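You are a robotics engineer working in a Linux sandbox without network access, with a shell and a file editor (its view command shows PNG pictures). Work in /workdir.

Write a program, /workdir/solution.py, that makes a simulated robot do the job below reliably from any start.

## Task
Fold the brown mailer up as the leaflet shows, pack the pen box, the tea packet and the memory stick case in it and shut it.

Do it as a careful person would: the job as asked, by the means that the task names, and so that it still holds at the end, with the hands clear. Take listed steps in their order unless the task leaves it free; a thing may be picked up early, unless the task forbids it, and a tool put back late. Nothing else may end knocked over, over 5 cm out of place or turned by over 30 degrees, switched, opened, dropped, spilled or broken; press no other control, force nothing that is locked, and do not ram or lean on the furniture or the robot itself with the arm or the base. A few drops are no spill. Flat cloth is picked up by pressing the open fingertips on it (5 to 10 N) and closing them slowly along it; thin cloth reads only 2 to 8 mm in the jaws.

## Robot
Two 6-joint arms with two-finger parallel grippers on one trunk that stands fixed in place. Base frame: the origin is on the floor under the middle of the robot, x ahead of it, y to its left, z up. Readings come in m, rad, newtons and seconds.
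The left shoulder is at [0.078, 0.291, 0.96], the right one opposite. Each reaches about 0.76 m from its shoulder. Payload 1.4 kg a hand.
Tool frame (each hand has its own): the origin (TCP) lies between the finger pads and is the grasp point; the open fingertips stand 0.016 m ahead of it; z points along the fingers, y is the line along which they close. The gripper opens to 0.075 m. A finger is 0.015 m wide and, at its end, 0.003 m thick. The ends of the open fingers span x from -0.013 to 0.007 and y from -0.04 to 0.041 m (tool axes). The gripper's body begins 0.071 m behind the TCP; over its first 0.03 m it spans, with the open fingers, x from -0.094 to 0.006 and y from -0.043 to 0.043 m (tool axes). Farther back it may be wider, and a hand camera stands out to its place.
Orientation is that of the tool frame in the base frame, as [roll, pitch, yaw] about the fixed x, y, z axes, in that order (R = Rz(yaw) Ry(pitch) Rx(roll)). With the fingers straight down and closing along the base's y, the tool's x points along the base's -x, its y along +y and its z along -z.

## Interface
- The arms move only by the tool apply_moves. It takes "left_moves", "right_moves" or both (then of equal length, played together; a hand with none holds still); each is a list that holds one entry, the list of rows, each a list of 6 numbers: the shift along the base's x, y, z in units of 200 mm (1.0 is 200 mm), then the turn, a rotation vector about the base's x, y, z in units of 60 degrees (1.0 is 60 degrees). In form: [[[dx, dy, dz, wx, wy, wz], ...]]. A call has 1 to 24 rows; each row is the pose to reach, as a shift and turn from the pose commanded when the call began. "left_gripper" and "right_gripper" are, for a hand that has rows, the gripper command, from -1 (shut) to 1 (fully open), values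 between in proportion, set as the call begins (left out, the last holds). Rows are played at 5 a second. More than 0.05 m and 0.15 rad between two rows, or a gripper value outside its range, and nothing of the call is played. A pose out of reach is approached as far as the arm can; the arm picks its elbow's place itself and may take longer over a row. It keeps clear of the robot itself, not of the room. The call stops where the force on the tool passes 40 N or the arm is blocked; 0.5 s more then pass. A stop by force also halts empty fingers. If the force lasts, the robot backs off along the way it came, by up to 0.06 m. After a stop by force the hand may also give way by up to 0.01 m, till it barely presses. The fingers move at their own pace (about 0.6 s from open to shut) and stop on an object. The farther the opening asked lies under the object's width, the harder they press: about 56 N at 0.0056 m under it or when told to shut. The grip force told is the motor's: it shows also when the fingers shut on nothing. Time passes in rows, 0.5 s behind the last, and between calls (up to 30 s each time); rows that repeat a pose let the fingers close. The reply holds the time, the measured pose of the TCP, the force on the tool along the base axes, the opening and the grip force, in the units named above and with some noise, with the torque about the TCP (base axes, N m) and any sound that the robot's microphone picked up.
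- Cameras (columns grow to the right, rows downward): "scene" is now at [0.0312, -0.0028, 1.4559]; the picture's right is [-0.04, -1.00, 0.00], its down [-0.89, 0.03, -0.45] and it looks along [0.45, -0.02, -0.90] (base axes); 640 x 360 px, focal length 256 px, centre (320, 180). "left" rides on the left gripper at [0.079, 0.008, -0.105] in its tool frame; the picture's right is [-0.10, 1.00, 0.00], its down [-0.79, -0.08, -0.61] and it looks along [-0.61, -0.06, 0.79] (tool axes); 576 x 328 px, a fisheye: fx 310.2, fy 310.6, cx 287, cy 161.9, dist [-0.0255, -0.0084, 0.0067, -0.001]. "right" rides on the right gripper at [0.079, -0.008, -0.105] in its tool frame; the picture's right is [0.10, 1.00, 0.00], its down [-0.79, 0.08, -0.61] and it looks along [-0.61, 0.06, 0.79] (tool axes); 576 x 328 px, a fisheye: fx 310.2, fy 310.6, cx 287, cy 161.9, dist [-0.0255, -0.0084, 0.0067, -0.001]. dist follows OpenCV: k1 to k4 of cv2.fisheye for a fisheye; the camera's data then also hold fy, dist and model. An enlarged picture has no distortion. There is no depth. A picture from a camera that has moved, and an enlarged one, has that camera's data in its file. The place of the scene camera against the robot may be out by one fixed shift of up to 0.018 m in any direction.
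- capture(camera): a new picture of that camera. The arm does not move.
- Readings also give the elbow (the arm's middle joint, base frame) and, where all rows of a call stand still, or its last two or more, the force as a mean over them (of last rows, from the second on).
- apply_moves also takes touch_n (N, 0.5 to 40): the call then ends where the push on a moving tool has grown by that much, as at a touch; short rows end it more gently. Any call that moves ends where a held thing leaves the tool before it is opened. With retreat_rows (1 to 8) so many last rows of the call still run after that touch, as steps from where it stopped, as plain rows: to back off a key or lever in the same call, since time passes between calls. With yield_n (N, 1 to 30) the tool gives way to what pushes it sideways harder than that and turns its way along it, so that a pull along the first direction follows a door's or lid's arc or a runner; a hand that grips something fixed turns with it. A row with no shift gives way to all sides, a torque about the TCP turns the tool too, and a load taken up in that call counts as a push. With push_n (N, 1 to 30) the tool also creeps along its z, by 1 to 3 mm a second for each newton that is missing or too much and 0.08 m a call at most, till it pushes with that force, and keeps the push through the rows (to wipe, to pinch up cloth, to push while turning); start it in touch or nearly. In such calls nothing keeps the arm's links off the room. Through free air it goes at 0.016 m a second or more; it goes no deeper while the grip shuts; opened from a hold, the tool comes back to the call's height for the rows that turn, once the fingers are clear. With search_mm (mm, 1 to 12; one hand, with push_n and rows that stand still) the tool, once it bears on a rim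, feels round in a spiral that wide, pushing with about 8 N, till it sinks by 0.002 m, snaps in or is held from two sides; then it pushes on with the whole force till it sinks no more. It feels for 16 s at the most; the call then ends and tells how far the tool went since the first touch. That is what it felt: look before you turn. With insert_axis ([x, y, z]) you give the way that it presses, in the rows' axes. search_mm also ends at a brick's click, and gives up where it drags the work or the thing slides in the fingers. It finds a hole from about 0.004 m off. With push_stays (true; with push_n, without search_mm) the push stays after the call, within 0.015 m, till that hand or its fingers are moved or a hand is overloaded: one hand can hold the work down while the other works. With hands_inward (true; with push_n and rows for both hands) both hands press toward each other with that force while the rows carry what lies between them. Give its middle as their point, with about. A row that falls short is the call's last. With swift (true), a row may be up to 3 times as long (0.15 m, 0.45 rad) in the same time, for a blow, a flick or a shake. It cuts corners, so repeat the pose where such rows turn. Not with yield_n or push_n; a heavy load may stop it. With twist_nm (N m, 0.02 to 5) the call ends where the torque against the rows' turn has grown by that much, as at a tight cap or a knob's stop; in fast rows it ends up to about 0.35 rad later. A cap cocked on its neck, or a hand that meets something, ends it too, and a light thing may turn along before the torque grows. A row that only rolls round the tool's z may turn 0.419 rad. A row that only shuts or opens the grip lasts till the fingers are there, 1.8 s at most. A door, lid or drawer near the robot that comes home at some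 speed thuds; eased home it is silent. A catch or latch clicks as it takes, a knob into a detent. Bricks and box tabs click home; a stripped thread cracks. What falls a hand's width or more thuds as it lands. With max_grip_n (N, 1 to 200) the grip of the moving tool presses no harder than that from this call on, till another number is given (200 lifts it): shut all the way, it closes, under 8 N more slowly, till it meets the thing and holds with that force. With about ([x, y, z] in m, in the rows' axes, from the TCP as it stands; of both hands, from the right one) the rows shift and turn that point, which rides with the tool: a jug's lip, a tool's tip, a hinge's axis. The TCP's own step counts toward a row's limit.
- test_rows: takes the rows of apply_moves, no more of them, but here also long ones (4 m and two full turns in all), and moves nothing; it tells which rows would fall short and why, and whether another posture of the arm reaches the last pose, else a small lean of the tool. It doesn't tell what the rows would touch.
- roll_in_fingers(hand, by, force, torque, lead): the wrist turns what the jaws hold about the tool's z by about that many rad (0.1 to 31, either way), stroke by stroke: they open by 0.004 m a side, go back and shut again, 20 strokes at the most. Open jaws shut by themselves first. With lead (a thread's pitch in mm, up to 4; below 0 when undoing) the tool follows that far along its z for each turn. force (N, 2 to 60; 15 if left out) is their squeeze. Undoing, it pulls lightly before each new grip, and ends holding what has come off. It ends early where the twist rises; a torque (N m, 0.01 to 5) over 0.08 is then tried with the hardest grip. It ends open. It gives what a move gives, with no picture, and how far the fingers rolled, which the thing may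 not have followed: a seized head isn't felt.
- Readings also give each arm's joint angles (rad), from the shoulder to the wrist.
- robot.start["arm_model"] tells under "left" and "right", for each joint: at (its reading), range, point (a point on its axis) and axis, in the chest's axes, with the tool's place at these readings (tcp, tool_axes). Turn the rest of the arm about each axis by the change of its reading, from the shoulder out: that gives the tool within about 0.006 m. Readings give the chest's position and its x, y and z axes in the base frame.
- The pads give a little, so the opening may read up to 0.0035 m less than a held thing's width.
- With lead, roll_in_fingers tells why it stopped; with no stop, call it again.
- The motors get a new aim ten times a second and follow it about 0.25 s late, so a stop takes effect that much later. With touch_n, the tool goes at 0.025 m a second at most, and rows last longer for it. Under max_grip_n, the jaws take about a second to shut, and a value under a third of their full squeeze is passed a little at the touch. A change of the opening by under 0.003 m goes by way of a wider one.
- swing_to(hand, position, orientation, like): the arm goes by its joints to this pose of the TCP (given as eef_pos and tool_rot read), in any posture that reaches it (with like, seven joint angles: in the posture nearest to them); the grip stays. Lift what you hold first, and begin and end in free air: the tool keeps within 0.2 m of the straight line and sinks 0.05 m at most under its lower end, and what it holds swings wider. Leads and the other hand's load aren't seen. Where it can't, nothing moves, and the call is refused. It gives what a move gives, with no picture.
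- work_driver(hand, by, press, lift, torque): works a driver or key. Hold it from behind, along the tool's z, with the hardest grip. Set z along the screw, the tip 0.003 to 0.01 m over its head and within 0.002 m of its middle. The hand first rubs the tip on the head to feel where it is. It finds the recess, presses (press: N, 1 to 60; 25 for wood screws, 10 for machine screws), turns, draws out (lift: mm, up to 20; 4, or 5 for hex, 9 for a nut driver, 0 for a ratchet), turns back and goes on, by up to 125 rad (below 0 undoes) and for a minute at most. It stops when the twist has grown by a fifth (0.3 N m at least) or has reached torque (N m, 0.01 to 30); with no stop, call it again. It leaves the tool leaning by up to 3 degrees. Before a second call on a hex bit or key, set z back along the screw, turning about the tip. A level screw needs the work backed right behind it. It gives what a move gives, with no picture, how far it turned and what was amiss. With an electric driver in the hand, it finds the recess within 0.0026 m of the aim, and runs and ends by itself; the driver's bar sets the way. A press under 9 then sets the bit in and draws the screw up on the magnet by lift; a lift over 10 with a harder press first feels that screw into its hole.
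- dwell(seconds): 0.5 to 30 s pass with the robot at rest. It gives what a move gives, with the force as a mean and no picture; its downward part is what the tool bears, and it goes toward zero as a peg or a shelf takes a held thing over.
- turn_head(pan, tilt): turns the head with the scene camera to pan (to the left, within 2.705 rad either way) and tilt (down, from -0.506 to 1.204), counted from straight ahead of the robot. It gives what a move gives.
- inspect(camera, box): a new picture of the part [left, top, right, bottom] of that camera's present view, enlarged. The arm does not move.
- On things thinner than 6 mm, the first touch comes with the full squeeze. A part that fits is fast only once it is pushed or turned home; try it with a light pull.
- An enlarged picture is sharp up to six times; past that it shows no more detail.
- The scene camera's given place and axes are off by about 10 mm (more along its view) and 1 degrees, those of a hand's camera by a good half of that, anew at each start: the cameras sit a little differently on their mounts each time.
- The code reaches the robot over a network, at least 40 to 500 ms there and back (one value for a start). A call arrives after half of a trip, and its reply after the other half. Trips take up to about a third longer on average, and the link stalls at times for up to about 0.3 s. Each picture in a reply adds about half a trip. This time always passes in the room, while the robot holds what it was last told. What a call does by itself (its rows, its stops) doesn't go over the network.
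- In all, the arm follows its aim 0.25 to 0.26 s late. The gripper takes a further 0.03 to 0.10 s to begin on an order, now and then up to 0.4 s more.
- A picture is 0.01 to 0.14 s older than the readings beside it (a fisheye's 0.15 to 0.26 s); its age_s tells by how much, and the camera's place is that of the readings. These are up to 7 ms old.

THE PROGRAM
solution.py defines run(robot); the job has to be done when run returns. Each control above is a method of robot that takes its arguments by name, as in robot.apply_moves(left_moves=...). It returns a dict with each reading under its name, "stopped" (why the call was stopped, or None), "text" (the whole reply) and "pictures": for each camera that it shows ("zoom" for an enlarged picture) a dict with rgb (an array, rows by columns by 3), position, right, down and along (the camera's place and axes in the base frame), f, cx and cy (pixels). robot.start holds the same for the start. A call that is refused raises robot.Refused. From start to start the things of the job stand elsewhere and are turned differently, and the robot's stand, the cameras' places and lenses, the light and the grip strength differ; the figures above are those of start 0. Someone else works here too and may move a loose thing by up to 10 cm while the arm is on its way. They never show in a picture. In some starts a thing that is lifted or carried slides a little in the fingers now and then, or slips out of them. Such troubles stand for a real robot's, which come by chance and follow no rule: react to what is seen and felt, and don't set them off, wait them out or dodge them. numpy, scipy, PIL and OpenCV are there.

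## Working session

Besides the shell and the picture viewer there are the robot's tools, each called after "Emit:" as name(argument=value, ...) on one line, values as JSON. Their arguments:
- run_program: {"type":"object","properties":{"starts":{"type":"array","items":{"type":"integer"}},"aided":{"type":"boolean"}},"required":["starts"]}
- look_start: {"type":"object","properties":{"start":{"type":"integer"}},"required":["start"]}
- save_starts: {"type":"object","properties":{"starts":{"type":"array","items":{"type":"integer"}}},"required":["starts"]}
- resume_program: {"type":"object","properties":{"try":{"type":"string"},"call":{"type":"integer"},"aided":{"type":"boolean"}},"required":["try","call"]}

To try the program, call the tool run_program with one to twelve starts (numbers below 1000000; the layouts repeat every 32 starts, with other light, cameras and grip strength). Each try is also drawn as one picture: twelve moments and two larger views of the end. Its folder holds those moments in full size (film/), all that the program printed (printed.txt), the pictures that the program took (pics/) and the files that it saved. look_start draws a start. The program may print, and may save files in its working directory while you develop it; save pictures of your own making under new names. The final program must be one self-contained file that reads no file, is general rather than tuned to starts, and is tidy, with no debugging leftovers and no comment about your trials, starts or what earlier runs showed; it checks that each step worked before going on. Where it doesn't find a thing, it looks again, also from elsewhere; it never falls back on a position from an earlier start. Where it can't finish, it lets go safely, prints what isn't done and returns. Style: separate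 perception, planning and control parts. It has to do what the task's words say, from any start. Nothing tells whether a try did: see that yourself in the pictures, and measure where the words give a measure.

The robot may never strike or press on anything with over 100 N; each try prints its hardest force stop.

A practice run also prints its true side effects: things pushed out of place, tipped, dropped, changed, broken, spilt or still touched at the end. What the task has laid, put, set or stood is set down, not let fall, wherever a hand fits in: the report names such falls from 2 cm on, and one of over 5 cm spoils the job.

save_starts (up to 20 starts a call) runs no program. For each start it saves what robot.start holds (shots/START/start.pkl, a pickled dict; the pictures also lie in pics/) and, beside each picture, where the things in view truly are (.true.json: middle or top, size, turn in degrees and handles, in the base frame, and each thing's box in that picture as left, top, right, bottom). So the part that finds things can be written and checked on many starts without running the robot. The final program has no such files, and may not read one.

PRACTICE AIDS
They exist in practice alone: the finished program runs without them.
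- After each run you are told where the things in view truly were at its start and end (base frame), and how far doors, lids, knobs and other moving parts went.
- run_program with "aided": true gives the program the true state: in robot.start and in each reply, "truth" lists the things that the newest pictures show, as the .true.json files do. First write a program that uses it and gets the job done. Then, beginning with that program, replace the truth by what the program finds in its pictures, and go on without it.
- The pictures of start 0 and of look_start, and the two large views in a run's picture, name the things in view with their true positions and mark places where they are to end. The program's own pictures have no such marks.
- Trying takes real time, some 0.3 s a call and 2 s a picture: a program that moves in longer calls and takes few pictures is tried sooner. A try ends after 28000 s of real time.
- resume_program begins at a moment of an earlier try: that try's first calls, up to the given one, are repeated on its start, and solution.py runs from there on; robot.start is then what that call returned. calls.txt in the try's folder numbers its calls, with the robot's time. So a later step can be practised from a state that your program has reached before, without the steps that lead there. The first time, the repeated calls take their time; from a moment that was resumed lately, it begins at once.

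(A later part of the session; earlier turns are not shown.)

```bash
cd /workdir && ls && wc -l src/*.py && cat src/a_math.py src/b_arm.py
```

```text
build.py
dev
dry.py
lg.sh
mont.py
pics
runs
shots
solution.py
src
start0
v
   98 src/a_math.py
  161 src/b_arm.py
  359 src/m_steps.py
  156 src/n_end.py
   59 src/x_dev.py
   47 src/y_try.py
  880 total
"""Folds the roll-end mailer, packs three things in it and shuts it.

Lengths are in mm and angles in degrees, except where the robot is spoken to.
The mailer's frame lies on the table under the middle of its base: x to the
robot's right, y toward the lid, z up.
"""
import math
from collections import namedtuple

import cv2
import numpy as np
from scipy.optimize import least_squares
from scipy.spatial.transform import Rotation

LEFT, RIGHT = -1, 1
HANDS = {LEFT: "left", RIGHT: "right"}


class Failed(Exception):
    """A step of the job could not be done."""


# ---------------------------------------------------------------- geometry

def vec(*values):
    return np.array(values, float)


def unit(v):
    return np.asarray(v, float) / np.linalg.norm(v)


def sin(angle):
    return np.sin(np.radians(angle))


def cos(angle):
    return np.cos(np.radians(angle))


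def wrap(angle, period=360.0):
    return (angle + period / 2) % period - period / 2


def turn(rotation_vector):
    return Rotation.from_rotvec(np.radians(rotation_vector)).as_matrix()


def turn_of(matrix):
    return np.degrees(Rotation.from_matrix(matrix).as_rotvec())


def rx(angle):
    return turn([angle, 0, 0])


def ry(angle):
    return turn([0, angle, 0])


def rz(angle):
    return turn([0, 0, angle])


def span(first, last, step):
    """Even steps from just after first to last."""
    return np.linspace(first, last, int(math.ceil(abs(last - first) / step - 1e-9)) + 1)[1:]


class Pose(namedtuple("Pose", "p R")):
    """A place and axes."""

    def __matmul__(self, other):
        return Pose(self.p + self.R @ other.p, self.R @ other.R)

    def inverse(self):
        return Pose(-self.R.T @ self.p, self.R.T)

    def of(self, points):
        return np.asarray(points, float) @ self.R.T + self.p

    def local(self, points):
        return (np.asarray(points, float) - self.p) @ self.R

    def shifted(self, by):
        return Pose(self.p + by, self.R)

    def toward(self, other, part):
        return Pose(self.p + (other.p - self.p) * part, turn(turn_of(other.R @ self.R.T) * part) @ self.R)

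    @property
    def yaw(self):
        return math.degrees(math.atan2(self.R[1, 0], self.R[0, 0]))


SAME = Pose(np.zeros(3), np.eye(3))
UP = vec(0, 0, 1)


# ---------------------------------------------------------------- the arms

DOWN = np.diag([-1.0, 1.0, -1.0])
TIP = vec(0, 0, 16)
JOINT_LOW = vec(-2.583, -1.536, 0.035, -1.536, 0.035, -2.059)
JOINT_HIGH = vec(3.019, 2.059, 3.054, 1.536, 3.107, 2.059)
JOINT_STIFFNESS = vec(72, 72, 72, 12, 12, 10) * 1000
UPPER_ARM, FOREARM, FOREARM_BEND = 264.0, math.hypot(245, 60), math.atan2(60, 245)


def joints_for(hand, pose):
    """The joint angles (rad) of a tool pose, and how far they are from their limits."""
    wrist = pose.of([-44, 0, -166.4]) - vec(60, -300 * hand, 960)
    heading = math.atan2(wrist[1], wrist[0])
    ahead = vec(math.cos(heading), math.sin(heading), 0)
    aside = vec(-ahead[1], ahead[0], 0)
    fingers = pose.R[:, 2]
    pitch = math.atan2(-fingers[2], fingers @ ahead)
    out = wrist @ ahead - 20 - 74 * math.cos(pitch)
    height = wrist[2] + 74 * math.sin(pitch)
    spare = UPPER_ARM + FOREARM - math.hypot(out, height)
    reach = float(np.clip(math.hypot(out, height), 50, UPPER_ARM + FOREARM - 1))
    slope = math.atan2(height, out)
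    upper = slope + math.acos((UPPER_ARM ** 2 + reach ** 2 - FOREARM ** 2) / (2 * UPPER_ARM * reach))
    fore = FOREARM_BEND - slope + math.acos((FOREARM ** 2 + reach ** 2 - UPPER_ARM ** 2) / (2 * FOREARM * reach))
    cross_axis = np.cross(aside, ahead * math.cos(pitch) - UP * math.sin(pitch))
    roll = math.atan2(np.cross(pose.R[:, 0], cross_axis) @ fingers, cross_axis @ pose.R[:, 0])
    q = vec(heading * hand, math.pi / 2 - upper, fore + upper, pitch - fore,
            math.pi / 2 + math.asin(np.clip(fingers @ aside, -1, 1)), -roll * hand)
    return q, min((q - JOINT_LOW).min(), (JOINT_HIGH - q).min(), spare / 100)


def arm_at(hand, q):
    """The joints' places and axes, and the tool's pose, at these joint angles."""
    y = -300 * hand
    places = [(60, y, 920), (80, y, 960), (80, y, 1224), (325, y, 1284), (325, y, 1210), (325, y, 1210)]
    axes = [(0, 0, hand), (0, 1, 0), (0, 1, 0), (0, 1, 0), (1, 0, 0), (0, 0, -hand)]
    moved, joints = SAME, []
    for place, axis, angle in zip(places, axes, np.degrees(q) - [0, 0, 90, 90, 90, 0]):
        joints.append((moved.of(place), moved.R @ axis))
        swing = turn(vec(*axis) * angle)
        moved = moved @ Pose(place - swing @ place, swing)
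    places, axes = map(np.array, zip(*joints))
    return places, axes, moved @ Pose(vec(281, y, 1043.6), DOWN)


def pushing(hand, pose, force, tip=TIP):
    """The command that makes the soft arm rest at this pose while its tip exerts this force."""
    q, _ = joints_for(hand, pose)
    places, axes, free = arm_at(hand, q)
    bent = arm_at(hand, q + np.cross(axes, free.of(tip) - places) @ force / JOINT_STIFFNESS)[2]
    return Pose(pose.p + bent.p - free.p, bent.R @ free.R.T @ pose.R)


def exerted(hand, command, reached, tip=TIP):
    """The force at the tip that keeps the soft arm this far from its command."""
    q, _ = joints_for(hand, reached)
    places, axes, tool = arm_at(hand, q)
    weight = vec(1, 1, 1, 3, 3, 3)
    levers = np.cross(axes, tool.of(tip) - places) * weight[:, None]
    torques = JOINT_STIFFNESS * (joints_for(hand, command)[0] - q) * weight
    return np.linalg.lstsq(levers, torques, rcond=None)[0]


# ---------------------------------------------------------------- control

class Arms:
    """Moves the two hands along lists of poses and keeps the readings."""

    def __init__(self, robot):
        self.robot = robot
        self.reading = robot.start
        self.clicks = 0
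        self.command = {hand: self.pose(hand) for hand in HANDS}

    def pose(self, hand):
        name = HANDS[hand]
        return Pose(vec(*self.reading[name + "_eef_pos"]) * 1000,
                    Rotation.from_euler("xyz", self.reading[name + "_tool_rot"]).as_matrix())

    def opening(self, hand):
        return self.reading[HANDS[hand] + "_gripper_width"] * 1000

    def force(self, hand, tip=TIP):
        return exerted(hand, self.command[hand], self.pose(hand), tip)

    def rows(self, paths, step, swing):
        rows = {hand: [] for hand in paths}
        now = {hand: self.command[hand] for hand in paths}
        for k in range(max(map(len, paths.values()))):
            goal = {hand: path[min(k, len(path) - 1)] for hand, path in paths.items()}
            count = max(1, *(math.ceil(max(np.linalg.norm(goal[hand].p - now[hand].p) / step,
                                           np.linalg.norm(turn_of(goal[hand].R @ now[hand].R.T)) / swing))
                             for hand in paths))
            for hand in paths:
                rows[hand] += [now[hand].toward(goal[hand], i / count) for i in range(1, count + 1)]
            now = goal
        return rows

    def move(self, paths, step=35, swing=8, jaws=None, wait=0, **options):
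        """Plays the paths together; jaws gives openings in mm. Tells whether all was played."""
        jaws = jaws or {}
        paths = {hand: path if isinstance(path, list) else [path] for hand, path in paths.items()}
        paths.update({hand: [self.command[hand]] for hand in jaws if hand not in paths})
        rows = {hand: poses + poses[-1:] * wait for hand, poses in self.rows(paths, step, swing).items()}
        for hand, opening in jaws.items():
            options[HANDS[hand] + "_gripper"] = float(np.clip(opening / 37.5 - 1, -1, 1))
        for first in range(0, max(map(len, rows.values())), 24):
            for hand, poses in rows.items():
                start = self.command[hand]
                options[HANDS[hand] + "_moves"] = [[
                    [*((pose.p - start.p) / 200).tolist(), *(turn_of(pose.R @ start.R.T) / 60).tolist()]
                    for pose in poses[first:first + 24]]]
            self.reading = self.robot.apply_moves(**options)
            self.clicks += str(self.reading.get("heard", "")).count("click")
            if self.reading["stopped"] or any("out of reach" in key for key in self.reading):
                self.command.update({hand: self.pose(hand) for hand in rows})
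                return False
            self.command.update({hand: poses[first:first + 24][-1] for hand, poses in rows.items()})
        return True

    def jaws(self, hand, opening, **options):
        return self.move({}, jaws={hand: opening}, wait=2, **options)


def held(out=0.0, back=0.0, twist=0.0):
    """Tool axes for the right hand in the mailer's frame: fingers down and closing along x, the hand
    twisted about the vertical, then leaning back toward the robot and out toward +x."""
    return ry(out) @ rx(back) @ rz(twist) @ np.array([[0.0, -1, 0], [-1, 0, 0], [0, 0, -1]])


class Side:
    """One hand at work in the mailer's frame, which is mirrored for the left hand."""

    def __init__(self, arms, hand, frame):
        self.arms, self.hand, self.frame = arms, hand, frame
        self.mirror = vec(hand, 1, 1)

    def aim(self, point, axes, force=None, tip=TIP):
        """The command that puts the tool's point tip at this point, exerting this force."""
        tip = tip * vec(1, self.hand, 1)
        R = self.frame.R @ (self.mirror[:, None] * axes * vec(1, self.hand, 1))
        pose = Pose(self.frame.of(point * self.mirror) - R @ tip, R)
        return pose if force is None else pushing(self.hand, pose, self.frame.R @ (force * self.mirror), tip)

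    def place(self, tip=TIP):
        return self.frame.local(self.arms.pose(self.hand).of(tip * vec(1, self.hand, 1))) * self.mirror

    def axes(self):
        return self.mirror[:, None] * (self.frame.R.T @ self.arms.pose(self.hand).R) * vec(1, self.hand, 1)

    def force(self, tip=TIP):
        return self.arms.force(self.hand, tip * vec(1, self.hand, 1)) @ self.frame.R * self.mirror

    def move(self, path, jaws=None, **options):
        return self.arms.move({self.hand: path}, jaws=None if jaws is None else {self.hand: jaws}, **options)

    def jaws(self, opening, **options):
        return self.arms.jaws(self.hand, opening, **options)
```

```bash
cd /workdir && cat src/m_steps.py
```

```text
# ---------------------------------------------------------------- the steps

CORNER = vec(6, 0, 16)


class Job:
    def __init__(self, robot):
        self.arms = Arms(robot)
        self.frame = None

    def side(self, hand):
        return Side(self.arms, hand, self.frame)


def rest(job, hand, height=140):
    """Takes a hand up and out of the way."""
    side = job.side(hand)
    here, axes = side.place(), side.axes()
    side.move([side.aim(vec(here[0], here[1], max(here[2], height - 30)), axes), side.aim(vec(220, -20, height), held(out=10))])


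def pin(job, hand, x, y, axes, force=20):
    """Presses the blank on the table with shut fingers."""
    side = job.side(hand)
    side.move([side.aim(vec(x, y, 90), axes), side.aim(vec(x, y, 15), axes)], jaws=0)
    side.move(side.aim(vec(x, y, 4), axes, vec(0, 0, -force)), step=10)
    show(side, 'pin')


def unpin(job, hand):
    side = job.side(hand)
    here, axes = side.place(), side.axes()
    side.move([side.aim(here + vec(0, 0, 5), axes), side.aim(here + vec(0, 0, 40), axes)], step=12)


Flap = namedtuple("Flap", "hinge length stiff")
EAR = Flap(92.5, 49.5, 1.6)
WALL = Flap(54.0, 70.6, 3.0)
STRIP = Flap(95.7, 146.3, 0.9)


def radial(angle):
    return vec(cos(angle), 0, sin(angle)), vec(-sin(angle), 0, cos(angle))


def lift_edge(side, flap, y, axes, push, angle, follow):
    """Lifts a flap by friction on its cut edge. Returns where its hinge was felt, or None if it slipped off."""
    def aim(point, force=None, tilt=0):
        return side.aim(point, ry(-tilt) @ axes, force, CORNER)

    edge = flap.hinge + flap.length
    side.move([aim(vec(edge + 12, y, 70)), aim(vec(edge + 12, y, 10))], jaws=0)
    side.move(aim(vec(edge + 12, y, 0), vec(0, 0, -3)), step=8)
    table = side.place(CORNER)[2]
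    side.move(aim(vec(edge - 1, y, table), vec(-push - 0.6, 0, -2)), step=6)
    touch = side.place(CORNER)
    show(side, 'edge %.1f' % table, CORNER)
    hinge = touch - vec(flap.length, 0, 0)
    path = []
    for a in np.linspace(0, angle, 9):
        along, across = radial(a)
        force = -push * along + flap.stiff * np.interp(a, [0, 13], [0, 1]) * across
        path.append(aim(hinge + flap.length * along, force, follow * a))
    side.move(path, step=6)
    top = side.place(CORNER)
    bearing = -side.force(CORNER) @ along
    show(side, 'lifted %.1f' % bearing, CORNER)
    truth(JOB, HANDS[side.hand])
    side.move([aim(top + vec(6, 0, 4), None, follow * angle), aim(vec(edge + 12, y, top[2] + 5))], step=12)
    return hinge + vec(0.5 * push - 2, 0, 1.5) if bearing > push / 2 else None


def pry(side, flap, y, axes, push, angle):
    """Creases a flat flap so that it stays off the table. Returns where its hinge was felt."""
    for lean, follow in ((0, 0.4), (0, 0.4), (-5, 0.2), (5, 0.5), (-9, 0.3), (0, 0)):
        hinge = lift_edge(side, flap, y, ry(lean) @ axes, push, angle, follow)
        if hinge is not None:
            return hinge
    raise Failed("a flap could not be lifted off the table")


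def swing(side, flap, hinge, axes, lean, angles, depth=12):
    """The path on which a finger that leans outward carries a flap round from below."""
    path = []
    for a in angles:
        along, across = radial(a)
        point = hinge + flap.length * along - 3.5 * across - depth * radial(max(100 - lean, a))[0]
        force = flap.stiff * (np.interp(a, [15, 50, 160], [0.3, 1.1, 1.7]) * across - np.interp(a, [30, 70], [1, 0]) * along)
        path.append(side.aim(point, axes, force))
    return path


def slip_under(side, flap, hinge, axes, reach):
    side.move([side.aim(hinge + vec(flap.length + 16, 0, 25), axes),
               side.aim(hinge + vec(flap.length + 12, 0, 0), axes, vec(0, 0, -1.5)),
               side.aim(hinge + vec(flap.length - reach, 0, 0), axes, vec(-1.5, 0, -1))], step=8)


def fold_back_ear(job, hand):
    side = job.side(hand)
    pin(job, -hand, 25, 15, held(out=28))
    hinge = pry(side, EAR, 85, held(out=-8, back=12, twist=-14), 5, 50)
    truth(job, HANDS[hand], say='pried')
    axes = held(out=40)
    slip_under(side, EAR, hinge, axes, 10)
    path = swing(side, EAR, hinge, axes, 40, span(15, 168, 10))
    side.move(path, step=8, wait=5)
    show(side, 'peak')
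    truth(job, HANDS[hand])
    side.move(path[-2:6:-1] + [side.aim(hinge + vec(25, 0, 70), axes)], step=12)
    truth(job, HANDS[hand], say='folded')
    rest(job, hand)
    unpin(job, -hand)
    rest(job, -hand)


def front_side(job):
    return Side(job.arms, RIGHT, job.frame @ Pose(np.zeros(3), rz(-90)))


def about(pose, frame, point, rotation):
    """The pose turned about a point, both turn and point given in the frame."""
    centre, R = frame.of(point), frame.R @ rotation @ frame.R.T
    return Pose(centre + R @ (pose.p - centre), R @ pose.R)


def pinch(side, spot, axes, opening=45, back_off=60, **options):
    side.move([side.aim(spot - back_off * axes[:, 2], axes), side.aim(spot, axes)], jaws=opening, step=25)
    side.jaws(0, **options)
    show(side, 'pinched')


def crease_front_wall(job):
    """Holds the front wall on the table and tips the rest of the blank up by an ear."""
    side = job.side(LEFT)
    pin(job, RIGHT, 45, -82, held(out=30, back=-5, twist=70))
    pinch(side, vec(92.5, 78, 22), held(out=5, back=6), back_off=45, max_grip_n=200)
    start = job.arms.command[LEFT]
    path = [about(start, job.frame, vec(0, -54, 0), rx(a)) for a in span(0, 55, 6)]
    side.move(path, step=14, wait=2)
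    show(side); truth(job)
    side.move(path[:3:-1], step=14)
    unpin(job, RIGHT)
    side.move(path[3::-1] + [start], step=14)
    let_go(job, LEFT)
    truth(job)


def raise_front_wall(job):
    side = front_side(job)
    pin(job, LEFT, 20, 30, held(out=31, back=5), 22)
    axes = held(10, -22, 178)
    hinge = vec(WALL.hinge, 30, 1.5)
    side.move([side.aim(hinge + vec(85, 0, 60), axes), side.aim(hinge + vec(80, 0, 5), axes)], jaws=0, step=20)
    path = []
    for a in span(10, 130, 10):
        along, across = radial(a)
        force = np.interp(a, [20, 35, 130], [0.5, 3.3, 4.5]) * across - np.interp(a, [45, 90], [5, 0]) * along
        path.append(side.aim(hinge + WALL.length * along - 3.5 * across - 15 * radial(max(90, a))[0], axes, force))
    side.move(path[:3], step=9)
    show(side); truth(job, 'right')
    side.move(path[3:], step=9)
    show(side); truth(job, 'right')
    for a, force in ((145, 12), (155, 17), (163, 18)):
        along, across = radial(a)
        side.move(side.aim(hinge + 57 * along - 3 * across, axes, force * across), step=8, wait=2)
        show(side); truth(job, 'right')
    side.move(path[:4:-1] + [side.aim(hinge + vec(50, 0, 85), axes)], step=14)
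    truth(job, 'right', say='free')
    unpin(job, LEFT)
    for hand in HANDS:
        rest(job, hand)
    truth(job)


def pinch_front_wall(job, hand):
    """Takes the front wall between the jaws, sets the mailer straight by it and presses it on the table."""
    axes = held(out=35, twist=90)
    pinch(job.side(hand), vec(48, -54, 42), axes, back_off=75, max_grip_n=200)
    grip = job.frame.inverse() @ job.arms.pose(hand)
    job.frame = job.stand
    pose = job.frame @ grip
    job.arms.move({hand: [pose.shifted(2 * UP), bearing(job, hand, pose, 12, vec(20 * hand, -54, 0))]}, step=12, swing=4)
    show(job.side(hand), 'wall held'); truth(job, HANDS[hand])


def let_go(job, hand, opening=30, back_off=60):
    side = job.side(hand)
    here, axes = side.place(), side.axes()
    side.move(side.aim(here, axes), step=10)
    side.jaws(opening)
    side.move(side.aim(here - back_off * axes[:, 2], axes), step=20)


def fold_front_ear(job, hand):
    side = job.side(hand)
    pinch_front_wall(job, -hand)

    def aim(angle, force=0, lift=0):
        along, across = vec(cos(angle), sin(angle), 0), vec(-sin(angle), cos(angle), 0)
        axes = held(out=np.interp(angle, [60, 150], [5, 22]), twist=np.clip(angle - 90, -55, 80))
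        return side.aim(vec(92.5, -54, 42 + lift) + 33 * along - 4 * across, axes, force * across)

    side.move([aim(-100, 0, 50), aim(-100)], jaws=0, step=25)
    for first, last in ((-100, -30), (-30, 45), (45, 110), (110, 150), (150, 175)):
        side.move([aim(a, np.interp(a, [-60, 0, 150, 175], [0, 2.5, 3.5, 8])) for a in span(first, last, 12)], step=10)
        show(side); truth(job, HANDS[hand])
    side.move([aim(a) for a in span(175, 75, 20)] + [aim(75, 0, 50)], step=14)
    truth(job, HANDS[hand], say='free')
    rest(job, hand)
    let_go(job, -hand)
    rest(job, -hand)
    truth(job)


INNER_TIP = vec(0, 39, 16)


def strip_end(outer, bend):
    """Where a side strip ends when its outer wall stands at one angle and the rest is bent by another."""
    return (vec(95.7, 0, 1.5) + 71.3 * radial(outer)[0] + 6.6 * radial(outer + bend / 2)[0]
            + 68.4 * radial(outer + bend)[0])


def behind_strip(outer, bend, lean, depth=18):
    """Where a fingertip goes to carry the strip's end, and the way it pushes."""
    along, across = radial(outer + bend)
    return strip_end(outer, bend) - 3.5 * across - depth * radial(max(100 - lean, outer + bend))[0], across


def crease_strip(job, hand):
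    """Lifts the mailer by its pinched front wall, slips a finger under a side strip and bends that up."""
    side, holder = job.side(hand), job.side(-hand)
    holding, level = job.arms.command[-hand], job.arms.pose(-hand)
    axes = held(out=44, back=18)
    job.arms.move({-hand: [level, level.shifted(38 * UP)],
                   hand: [side.aim(vec(265, 0, 90), axes), side.aim(vec(262, 0, 8), axes)]}, jaws={hand: 0}, step=25)
    truth(job)
    side.move(side.aim(vec(222, 0, 4), axes), step=12)
    holder.move([level, holding], step=10)
    show(side); truth(job)
    path = []
    for outer in span(0, 92, 8):
        bend = np.interp(outer, [0, 25, 90], [0, 22, 32])
        point, across = behind_strip(outer, bend, 44)
        path.append(side.aim(point, axes, np.interp(outer, [0, 20, 80, 92], [0.5, 1.2, 1.5, 2.5]) * across
                             - np.interp(outer, [20, 45], [1.5, 0]) * radial(outer)[0]))
    side.move(path[:4], step=12)
    show(side); truth(job)
    side.move(path[4:], step=12, wait=2)
    show(side); truth(job)
    side.move(path[:4:-1] + [side.aim(vec(235, 0, 95), axes), side.aim(vec(235, 0, 170), axes)], step=20)
    truth(job)


def bearing(job, hand, pose, force, point):
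    """The command with which a hand that holds the mailer presses it down at a point."""
    return pushing(hand, pose, -force * UP, pose.local(job.frame.of(point)))


def raise_back_wall(job):
    """Swings the back wall up by its left ear, in strokes with a new grip each, and keeps it there."""
    side = job.side(LEFT)
    pin(job, RIGHT, 30, -5, held(out=14, back=22), 14)
    hinge = vec(92.5, 54, 1.5)
    angle = 0
    for goal in (56, 82, 88):
        pinch(side, hinge + rx(angle) @ vec(0, 38, 18), held(out=3, back=-2), opening=30, back_off=45, max_grip_n=200)
        start = job.arms.command[LEFT]
        path = [about(start, job.frame, vec(0, 54, 1.5), rx(a)) for a in span(0, goal - angle + 2, 6)]
        side.move(path, step=12, wait=1)
        show(side); truth(job)
        if goal < 88:
            rest_angle = 0.57 * (goal - 13)
            side.move(path[:int((rest_angle - angle) / 6):-1] + [about(start, job.frame, vec(0, 54, 1.5), rx(rest_angle - angle))], step=14)
            let_go(job, LEFT, 30, 35)
            angle = rest_angle
            upd(job); side = job.side(LEFT)
    side.move(bearing(job, LEFT, job.arms.pose(LEFT), 14, vec(-35, 37, 0)), step=10)
    truth(job)
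    unpin(job, RIGHT)
    rest(job, RIGHT, 190)
    for _ in range(4):
        error = 88 - truth(job).get('back wall', {'now': 88})['now']
        if abs(error) < 1.5:
            break
        if abs(error) > 15:
            raise Failed("the back wall is not up")
        job.frame = true_frame(job)
        side.move(about(job.arms.command[LEFT], job.frame, vec(0, 54, 0), rx(error)), step=10)


def roll(job, hand):
    """Stands a side wall up, rolls its inner wall over the ears and squeezes the tabs home."""
    side = job.side(hand)

    def aim(outer, bend, lean, opening, force=2.0):
        point, across = behind_strip(outer, bend, lean)
        return side.aim(point, held(out=lean, back=30), force * across, vec(0, opening / 2 + 1.5, 16))

    first = aim(38, 5, 15, 75, 0)
    side.move([first.shifted(70 * UP), first], jaws=75, step=30)
    side.move([aim(a, np.interp(a, [45, 90], [8, 30]), 15, 75, np.interp(a, [45, 70], [0, 1.5])) for a in span(38, 90, 9)], step=12)
    show(side, tip=INNER_TIP); truth(job)
    for opening, bends, leans in ((75, (30, 80), (15, 20)), (62, (80, 115), (20, 10)), (46, (115, 145), (10, 4)),
                                  (28, (145, 165), (4, 0))):
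        side.move([aim(90, b, np.interp(b, bends, leans), opening) for b in span(*bends, 9)], jaws=opening, step=9)
    axes = held(back=30)
    before = job.arms.clicks
    side.move(side.aim(vec(92.4, 0, 24), axes), jaws=0, wait=3, max_grip_n=200)
    for press in (12, 16, 16):
        side.jaws(0, max_grip_n=5)
        show(side); truth(job, HANDS[hand])
        for z in (20, 14, 8):
            side.move(side.aim(vec(92.4, 0, z), axes, vec(0, 0, -press)), step=8, wait=1)
            show(side); truth(job, HANDS[hand])
            if job.arms.clicks >= before + 2:
                break
        side.move(side.aim(side.place(), axes), step=10)
        if job.arms.clicks >= before + 2:
            break
        side.jaws(0, max_grip_n=200)
        show(side); truth(job, HANDS[hand])
        side.jaws(14)
        side.move(side.aim(vec(92.4, 0, 30), axes), step=10)
    side.jaws(30, max_grip_n=200)
    side.move(side.aim(vec(92.4, -30, 110), axes), step=20)
    truth(job, HANDS[hand])


def reaching(hand, point):
    """Tool axes, in the base frame, with which a hand reaches a point on the table most easily."""
    away = point[:2] - vec(60, -300 * hand)
    lean = np.interp(np.linalg.norm(away), [380, 630], [0, 42])
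    return rz(math.degrees(math.atan2(away[1], away[0]))) @ ry(-lean) @ DOWN


def slide(job, goal, press=7):
    """Drags the flat blank to the goal under two fingertips."""
    spots = {LEFT: vec(-150, 0, 3), RIGHT: vec(195, 0, 3)}

    def aim(hand, frame, lift=0, force=None):
        point = frame.of(spots[hand]) + lift * UP
        R = reaching(hand, point)
        pose = Pose(point - R @ TIP, R)
        return pose if force is None else pushing(hand, pose, force)

    start = job.frame
    job.arms.move({hand: [aim(hand, start, 100), aim(hand, start, 15)] for hand in HANDS}, jaws={LEFT: 0, RIGHT: 0})
    job.arms.move({hand: aim(hand, start, 0, -press * UP) for hand in HANDS}, step=8)
    paths = {}
    for hand in HANDS:
        way = goal.of(spots[hand]) - start.of(spots[hand])
        force = press * (0.5 * way / max(np.linalg.norm(way), 4) - UP)
        paths[hand] = [aim(hand, start.toward(goal, part), 0, force) for part in np.linspace(0, 1, 5)]
    job.arms.move(paths, step=15)
    for hand in HANDS: show(Side(job.arms, hand, goal))
    job.arms.move({hand: [aim(hand, goal, 0, -press * UP), aim(hand, goal, 60)] for hand in HANDS}, step=15)
```

```bash
cd /workdir && cat src/n_end.py && cat src/x_dev.py && cat build.py lg.sh
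```

```text
def pack(job, item, width, level):
    arms = job.arms
    goal = job.frame @ Pose(vec(0, -2, 3 + 16 * level), np.eye(3))
    best = None
    for lean in (0, 10, 20, 30, -10, -20, -30):
        for flip in (0, 180):
            for turned in (0, 180):
                R = rz(flip) @ ry(lean) @ DOWN
                grip = Pose(vec(0, 0, 2 + 7 * sin(abs(lean))) - R @ TIP, R)
                take, put = item @ grip, goal @ Pose(np.zeros(3), rz(turned)) @ grip
                margin = min(joints_for(RIGHT, pose.shifted(h * UP))[1] for pose in (take, put) for h in (0, 100))
                score = min(margin, 0.3) - abs(lean) / 300 - (put.R[:, 2] @ job.frame.R[:, 0] > 0.1) * 0.2
                if best is None or score > best[0]:
                    best = score, take, put
    _, take, put = best
    log('pack', best[0])
    arms.move({RIGHT: [take.shifted(110 * UP), take.shifted(25 * UP)]}, jaws={RIGHT: 75})
    arms.move({RIGHT: take}, step=12)
    arms.jaws(RIGHT, 0, max_grip_n=25)
    show(job.side(RIGHT), 'taken')
    height = (job.frame.p[2] + 110 - put.p[2]) * UP
    way_in = [put.shifted(height + job.frame.R @ vec(x, y, 0)) for x, y in ((260, -15), (0, -15), (0, 0))]
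    arms.move({RIGHT: [take.shifted(110 * UP)] + way_in}, step=30)
    arms.move({RIGHT: [put.shifted(10 * UP), pushing(RIGHT, put, -2 * UP)]}, step=12, wait=1)
    show(job.side(RIGHT), 'put')
    arms.jaws(RIGHT, width + 8)
    arms.move({RIGHT: put.shifted(height)}, step=20)
    arms.move({RIGHT: way_in[1::-1]})


def lid_at(angle, wall=84):
    return Pose(vec(0, 54, 1.5) + rx(wall) @ vec(0, 70.8, 0), rx(angle))


def wing_at(lid, angle):
    return lid @ Pose(vec(84.6, 0, 0), rz(-angle))


def tuck_at(lid, angle):
    return lid @ Pose(vec(0, 0, 103.4), rx(angle))


def both(job, aim, stations, jaws=None, **options):
    paths = {hand: [aim(job.side(hand), *station) for station in stations] for hand in HANDS}
    job.arms.move(paths, jaws=None if jaws is None else {hand: jaws for hand in HANDS}, **options)
    for hand in HANDS: show(job.side(hand))


def by_wing(job, side, lid, angle, press=0, slid=0, pull=0, back_off=0):
    """The command for a hand that has a wing between its jaws, with the tray slid back and pressed on the table."""
    axes = held(out=42, twist=90)
    frame = lid_at(lid).shifted(vec(0, slid, 0))
    wing = wing_at(frame, angle)
    pose = side.aim(wing.of(vec(44, 0, 57) - back_off * axes[:, 2]), wing.R @ axes)
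    hinge = job.frame.of((frame.p + vec(80, 0, 0)) * side.mirror)
    return pushing(side.hand, pose, job.frame.R @ vec(0, -pull, -press), pose.local(hinge))


def take_wing(job, hand):
    side = job.side(hand)
    side.move([by_wing(job, side, -5, 0, back_off=50), by_wing(job, side, -5, 0)], jaws=45, step=25)
    side.jaws(0, max_grip_n=200)
    show(side)


def crease_tuck(job, peak=76):
    """Pinches the tuck flap and tips it forward while the other hand holds the lid by a wing."""
    holder, side = job.side(LEFT), job.side(RIGHT)
    holder.move(by_wing(job, holder, -5, 0, 3, pull=1))
    axes = held(out=48, twist=90)

    def aim(angle, back_off=0):
        tuck = tuck_at(lid_at(-5), angle)
        return side.aim(tuck.of(vec(42, 0, 42) - back_off * axes[:, 2]), tuck.R @ axes)

    side.move([aim(12, 50), aim(12)], jaws=65, step=25)
    side.jaws(0, max_grip_n=200)
    side.move([aim(a) for a in span(12, peak, 8)], wait=1)
    show(side); truth(job)
    side.move([aim(a) for a in span(peak, 33, 8)])
    side.jaws(30)
    side.move(aim(33, 55), step=20)
    truth(job)


def wings_in(job, peak=66, lid_end=28):
    """Creases the lid, turns both wings square and lets the lid down till the side walls hold them."""
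    def aim(*station):
        return by_wing(job, *station)

    both(job, aim, [(t, 0, 2, np.interp(t, [5, peak], [0, 80])) for t in span(-5, peak, 7)], wait=1)
    truth(job)
    both(job, aim, [(t, 0, 3, np.interp(t, [6, 40, peak], [35, 65, 80]), np.interp(t, [10, 40], [1.5, 0])) for t in span(peak, 6, 7)])
    truth(job)
    both(job, aim, [(6, a, 3, 35 - a / 4, 1.8) for a in span(0, 95, 8)], wait=1)
    truth(job)
    both(job, aim, [(t, 95, 3, 11, np.interp(t, [12, lid_end], [1.8, 0])) for t in span(6, lid_end, 6)], step=10)
    truth(job)
    both(job, aim, [(lid_end, 91, 0, 11)], jaws=12, wait=2)
    truth(job)
    both(job, aim, [(lid_end, 91, 0, 11, 0, 28)], step=15)
    job.arms.move({hand: job.side(hand).aim(vec(165, -20, 150), held(out=20, back=30, twist=30)) for hand in HANDS}, step=20)
    truth(job)


def tuck_in(job, start=27):
    """Swings the tuck flap behind the front wall, while the other hand backs the box up."""
    stop, guide = job.side(LEFT), job.side(RIGHT)
    opening, reach = 54, 50

    def force_for(lid, angle):
        """What the tuck's crease and the lid's hinge ask of a fingertip on the tuck."""
        across = np.interp(angle, [27, 76, 114], [0, 230, 260]) / reach
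        along = (across * (reach + 103.4 * cos(angle)) - np.interp(lid, [29, 64], [100, 290])) / (103.4 * sin(angle))
        return tuck_at(lid_at(lid), angle).R @ vec(0, -across, -max(along, -0.7 * across))

    def steer(lid, angle, lift=0):
        axes = rx(np.interp(angle, [27, 90, 114], [12, 40, 27]) + max(lid - 46, 0) * 0.6) @ held(out=28, twist=90)
        point = tuck_at(lid_at(lid), angle).of(vec(0, 2.5 + lift, reach))
        return guide.aim(point, axes, None if lift else force_for(lid, angle), vec(0, opening / 2 + 1, 16))

    def back_up(force=0, aside=0, lift=0):
        return stop.aim(vec(-20 + aside, 76, 42 + lift), held(out=50, back=-4, twist=90), vec(0, -force, 0))

    stop.move([back_up(0, 170, 70), back_up(0, 100, 50).shifted(job.frame.R @ vec(0, 20, 0)), back_up().shifted(job.frame.R @ vec(0, 15, 0)), back_up()], jaws=0, step=25)
    show(stop)
    guide.move([steer(start, 27, 30).shifted(job.frame.R @ vec(130, 0, 0)), steer(start, 27, 30), steer(start, 27, 8)], jaws=opening, step=25)
    truth(job)
    for stations in (((30, 28), (32, 40), (34, 52)), ((36, 64), (38, 76)), ((40, 86), (42, 96)), ((44, 106), (46, 114)), ((51, 114), (56, 114)), ((60, 114), (64, 112))):
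        job.arms.move({LEFT: [back_up(max(force_for(*station)[1] - 1, 0)) for station in stations],
                       RIGHT: [steer(*station) for station in stations]}, step=7)
        show(stop); show(guide, tip=vec(0, opening / 2 + 1, 16)); truth(job)
    free = guide.aim(guide.place(), guide.axes())
    job.arms.move({LEFT: back_up(), RIGHT: free}, jaws={RIGHT: 75}, wait=2)
    truth(job)
    guide.move(Pose(free.p - 60 * free.R[:, 2], free.R), step=15)
    truth(job)
    stop.move([back_up().shifted(job.frame.R @ vec(0, 15, 0)), back_up(0, 100, 60).shifted(job.frame.R @ vec(0, 20, 0))], step=20)
    rest(job, LEFT, 190)


def press_lid(job, start=62):
    side = job.side(RIGHT)

    def press(lid, force=0, lift=0):
        frame = lid_at(lid)
        return side.aim(frame.of(vec(0, 3 + lift, 78)), held(out=15, back=10, twist=60), -force * UP)

    side.move([press(start, 0, 55), press(start, 0, 15)], jaws=0, step=20)
    side.move([press(t, np.interp(t, [start, 90], [4, 12])) for t in span(start, 90, 5)], step=6, wait=3)
    show(side); truth(job)
    side.move([press(90, 0, 5), press(90, 0, 60)], step=10)
    truth(job)
    rest(job, RIGHT, 190)

# ================================================================ development harness
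import pickle, base64, builtins, traceback, io
np.set_printoptions(precision=1, suppress=True, linewidth=170)
def log(*a,**k):
    if OFFLINE: builtins.print(*a,**k); return
    with open('log.txt','a') as f: builtins.print(*a,file=f,**k)
class Spy:
    def __init__(s,robot,n):
        s.r=robot; s.n=n; s.start=robot.start; s.Refused=robot.Refused; s.truth={}; s.last=robot.start; s.rec=[]; s.note(robot.start)
    def note(s,r):
        for t in r.get('truth') or []: s.truth[t['name'].replace('brown mailer ','')]=t
        if 'left_eef_pos' in r: s.last=r
    def __getattr__(s,name):
        def call(**k):
            r=getattr(s.r,name)(**k); s.n+=1; s.note(r)
            s.rec.append((s.n,name,{a:b for a,b in r.items() if a not in ('text','pictures')}))
            extra=[l for l in r['text'].split('\n') if l and not l.startswith(('clock','left_','right_','chest','head','left joints','right joints','truth','[{','stops so far','taken'))]
            if extra and name!='inspect': log('  !!',s.n,' | '.join(extra)[:230])
            if 'out of reach' in r['text'] and STRICT: raise RuntimeError('reach')
            if r.get('stopped') and name=='apply_moves' and 'touch_n' not in k and 'left the tool' not in r['stopped']: raise RuntimeError('stopped')
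            return r
        return call
SHORT={'front wall':'FW','back wall':'BW','lid':'lid','tuck':'tuck'}
def short(k):
    k=k.replace('lid wing','wing').replace('lid tuck','tuck')
    return SHORT.get(k) or (k[0].upper()+''.join(w[0] for w in k.split()[1:]) if k.split()[0] in('left','right') else k)
def truth(job,*cams,say=''):
    spy=job.arms.robot
    for c in cams or ('scene',): spy.capture(camera=c)
    m=spy.truth['brown mailer']
    log(f"{spy.n:4d} {say}",' '.join(f"{short(k)}={t['now']:.1f}" for k,t in spy.truth.items() if 'now' in t and (say=='all' or abs(t['now']-SEEN.get(k,0))>0.45)),'@',[round(1000*v) for v in m['centre']],m['yaw'],m['tilt'] or '')
    if m['tilt']>25: raise RuntimeError('tipped')
    SEEN.update({k:t['now'] for k,t in spy.truth.items() if 'now' in t and abs(t['now']-SEEN.get(k,0))>0.45})
    return spy.truth
SEEN={}; STRICT=True
def true_frame(job):
    m=job.arms.robot.truth['brown mailer']
    return Pose(vec(m['centre'][0]*1000,m['centre'][1]*1000,740),rz(m['yaw']))
def show(side,say='',tip=TIP):
    log(f"{side.arms.robot.n:4d} {say} {HANDS[side.hand][0]}",side.place(tip),'F',side.force(tip),'w %.1f'%side.arms.opening(side.hand))
def run(robot):
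    state=pickle.loads(base64.b64decode(STATE)) if STATE else None
    spy=Spy(robot,state['n'] if state else 0)
    job=Job(spy); globals()['JOB']=job
    if state:
        spy.truth={**state['truth'],**spy.truth}
        job.__dict__.update(eval(state['job'])); job.arms.command=eval(state['command']); job.arms.reading=state['reading']
    try:
        for name in TODO:
            log('==',name)
            eval(name,globals(),{'job':job})
            if not OFFLINE:
                with np.printoptions(precision=12,threshold=100000):
                    st=dict(n=spy.n,truth=spy.truth,job=repr({k:v for k,v in job.__dict__.items() if k not in ('arms','eyes','robot')}),command=repr(job.arms.command),reading={k:v for k,v in job.arms.reading.items() if k not in('pictures','text','truth')})
                pickle.dump(st,open('state_%03d.pkl'%spy.n,'wb')); log('   state',spy.n)
    except Exception: log(*[l[:150] for l in traceback.format_exc().split('\n')[5:] if l.startswith(('  File','<run','R','T','V','K','N','I','A','F'))][-5:],sep='\n')
    if not OFFLINE: pickle.dump(spy.rec,open('rec.pkl','wb'))
array=np.array
"""build.py 'step1;step2' [run call] : dev build"""
import sys,glob,base64,os
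def source(): return ''.join(open(f).read() for f in sorted(glob.glob('/workdir/src/[a-w]_*.py')))
def dev(todo,state=b'',offline=False):
    extra=''.join(open(f).read() for f in sorted(glob.glob('/workdir/src/[x-z]_*.py')))
    return source()+extra+f"\nTODO={todo!r}\nSTATE={base64.b64encode(state).decode()!r}\nOFFLINE={offline}\n"
if __name__=='__main__':
    todo=[t.strip() for t in sys.argv[1].split(';')]; state=b''
    if len(sys.argv)>2:
        d=glob.glob(f'/workdir/runs/{int(sys.argv[2]):03d}_*')[0]
        state=open(f'{d}/state_{int(sys.argv[3]):03d}.pkl','rb').read(); print('resume',os.path.basename(d),sys.argv[3])
    s=dev(todo,state); compile(s,'solution.py','exec'); open('/workdir/solution.py','w').write(s)
R=$(ls -d /workdir/runs/* | tail -1); [ -n "$1" ] && R=$(ls -d /workdir/runs/$1_*); cat $R/log.txt; tail -5 $R/printed.txt
```

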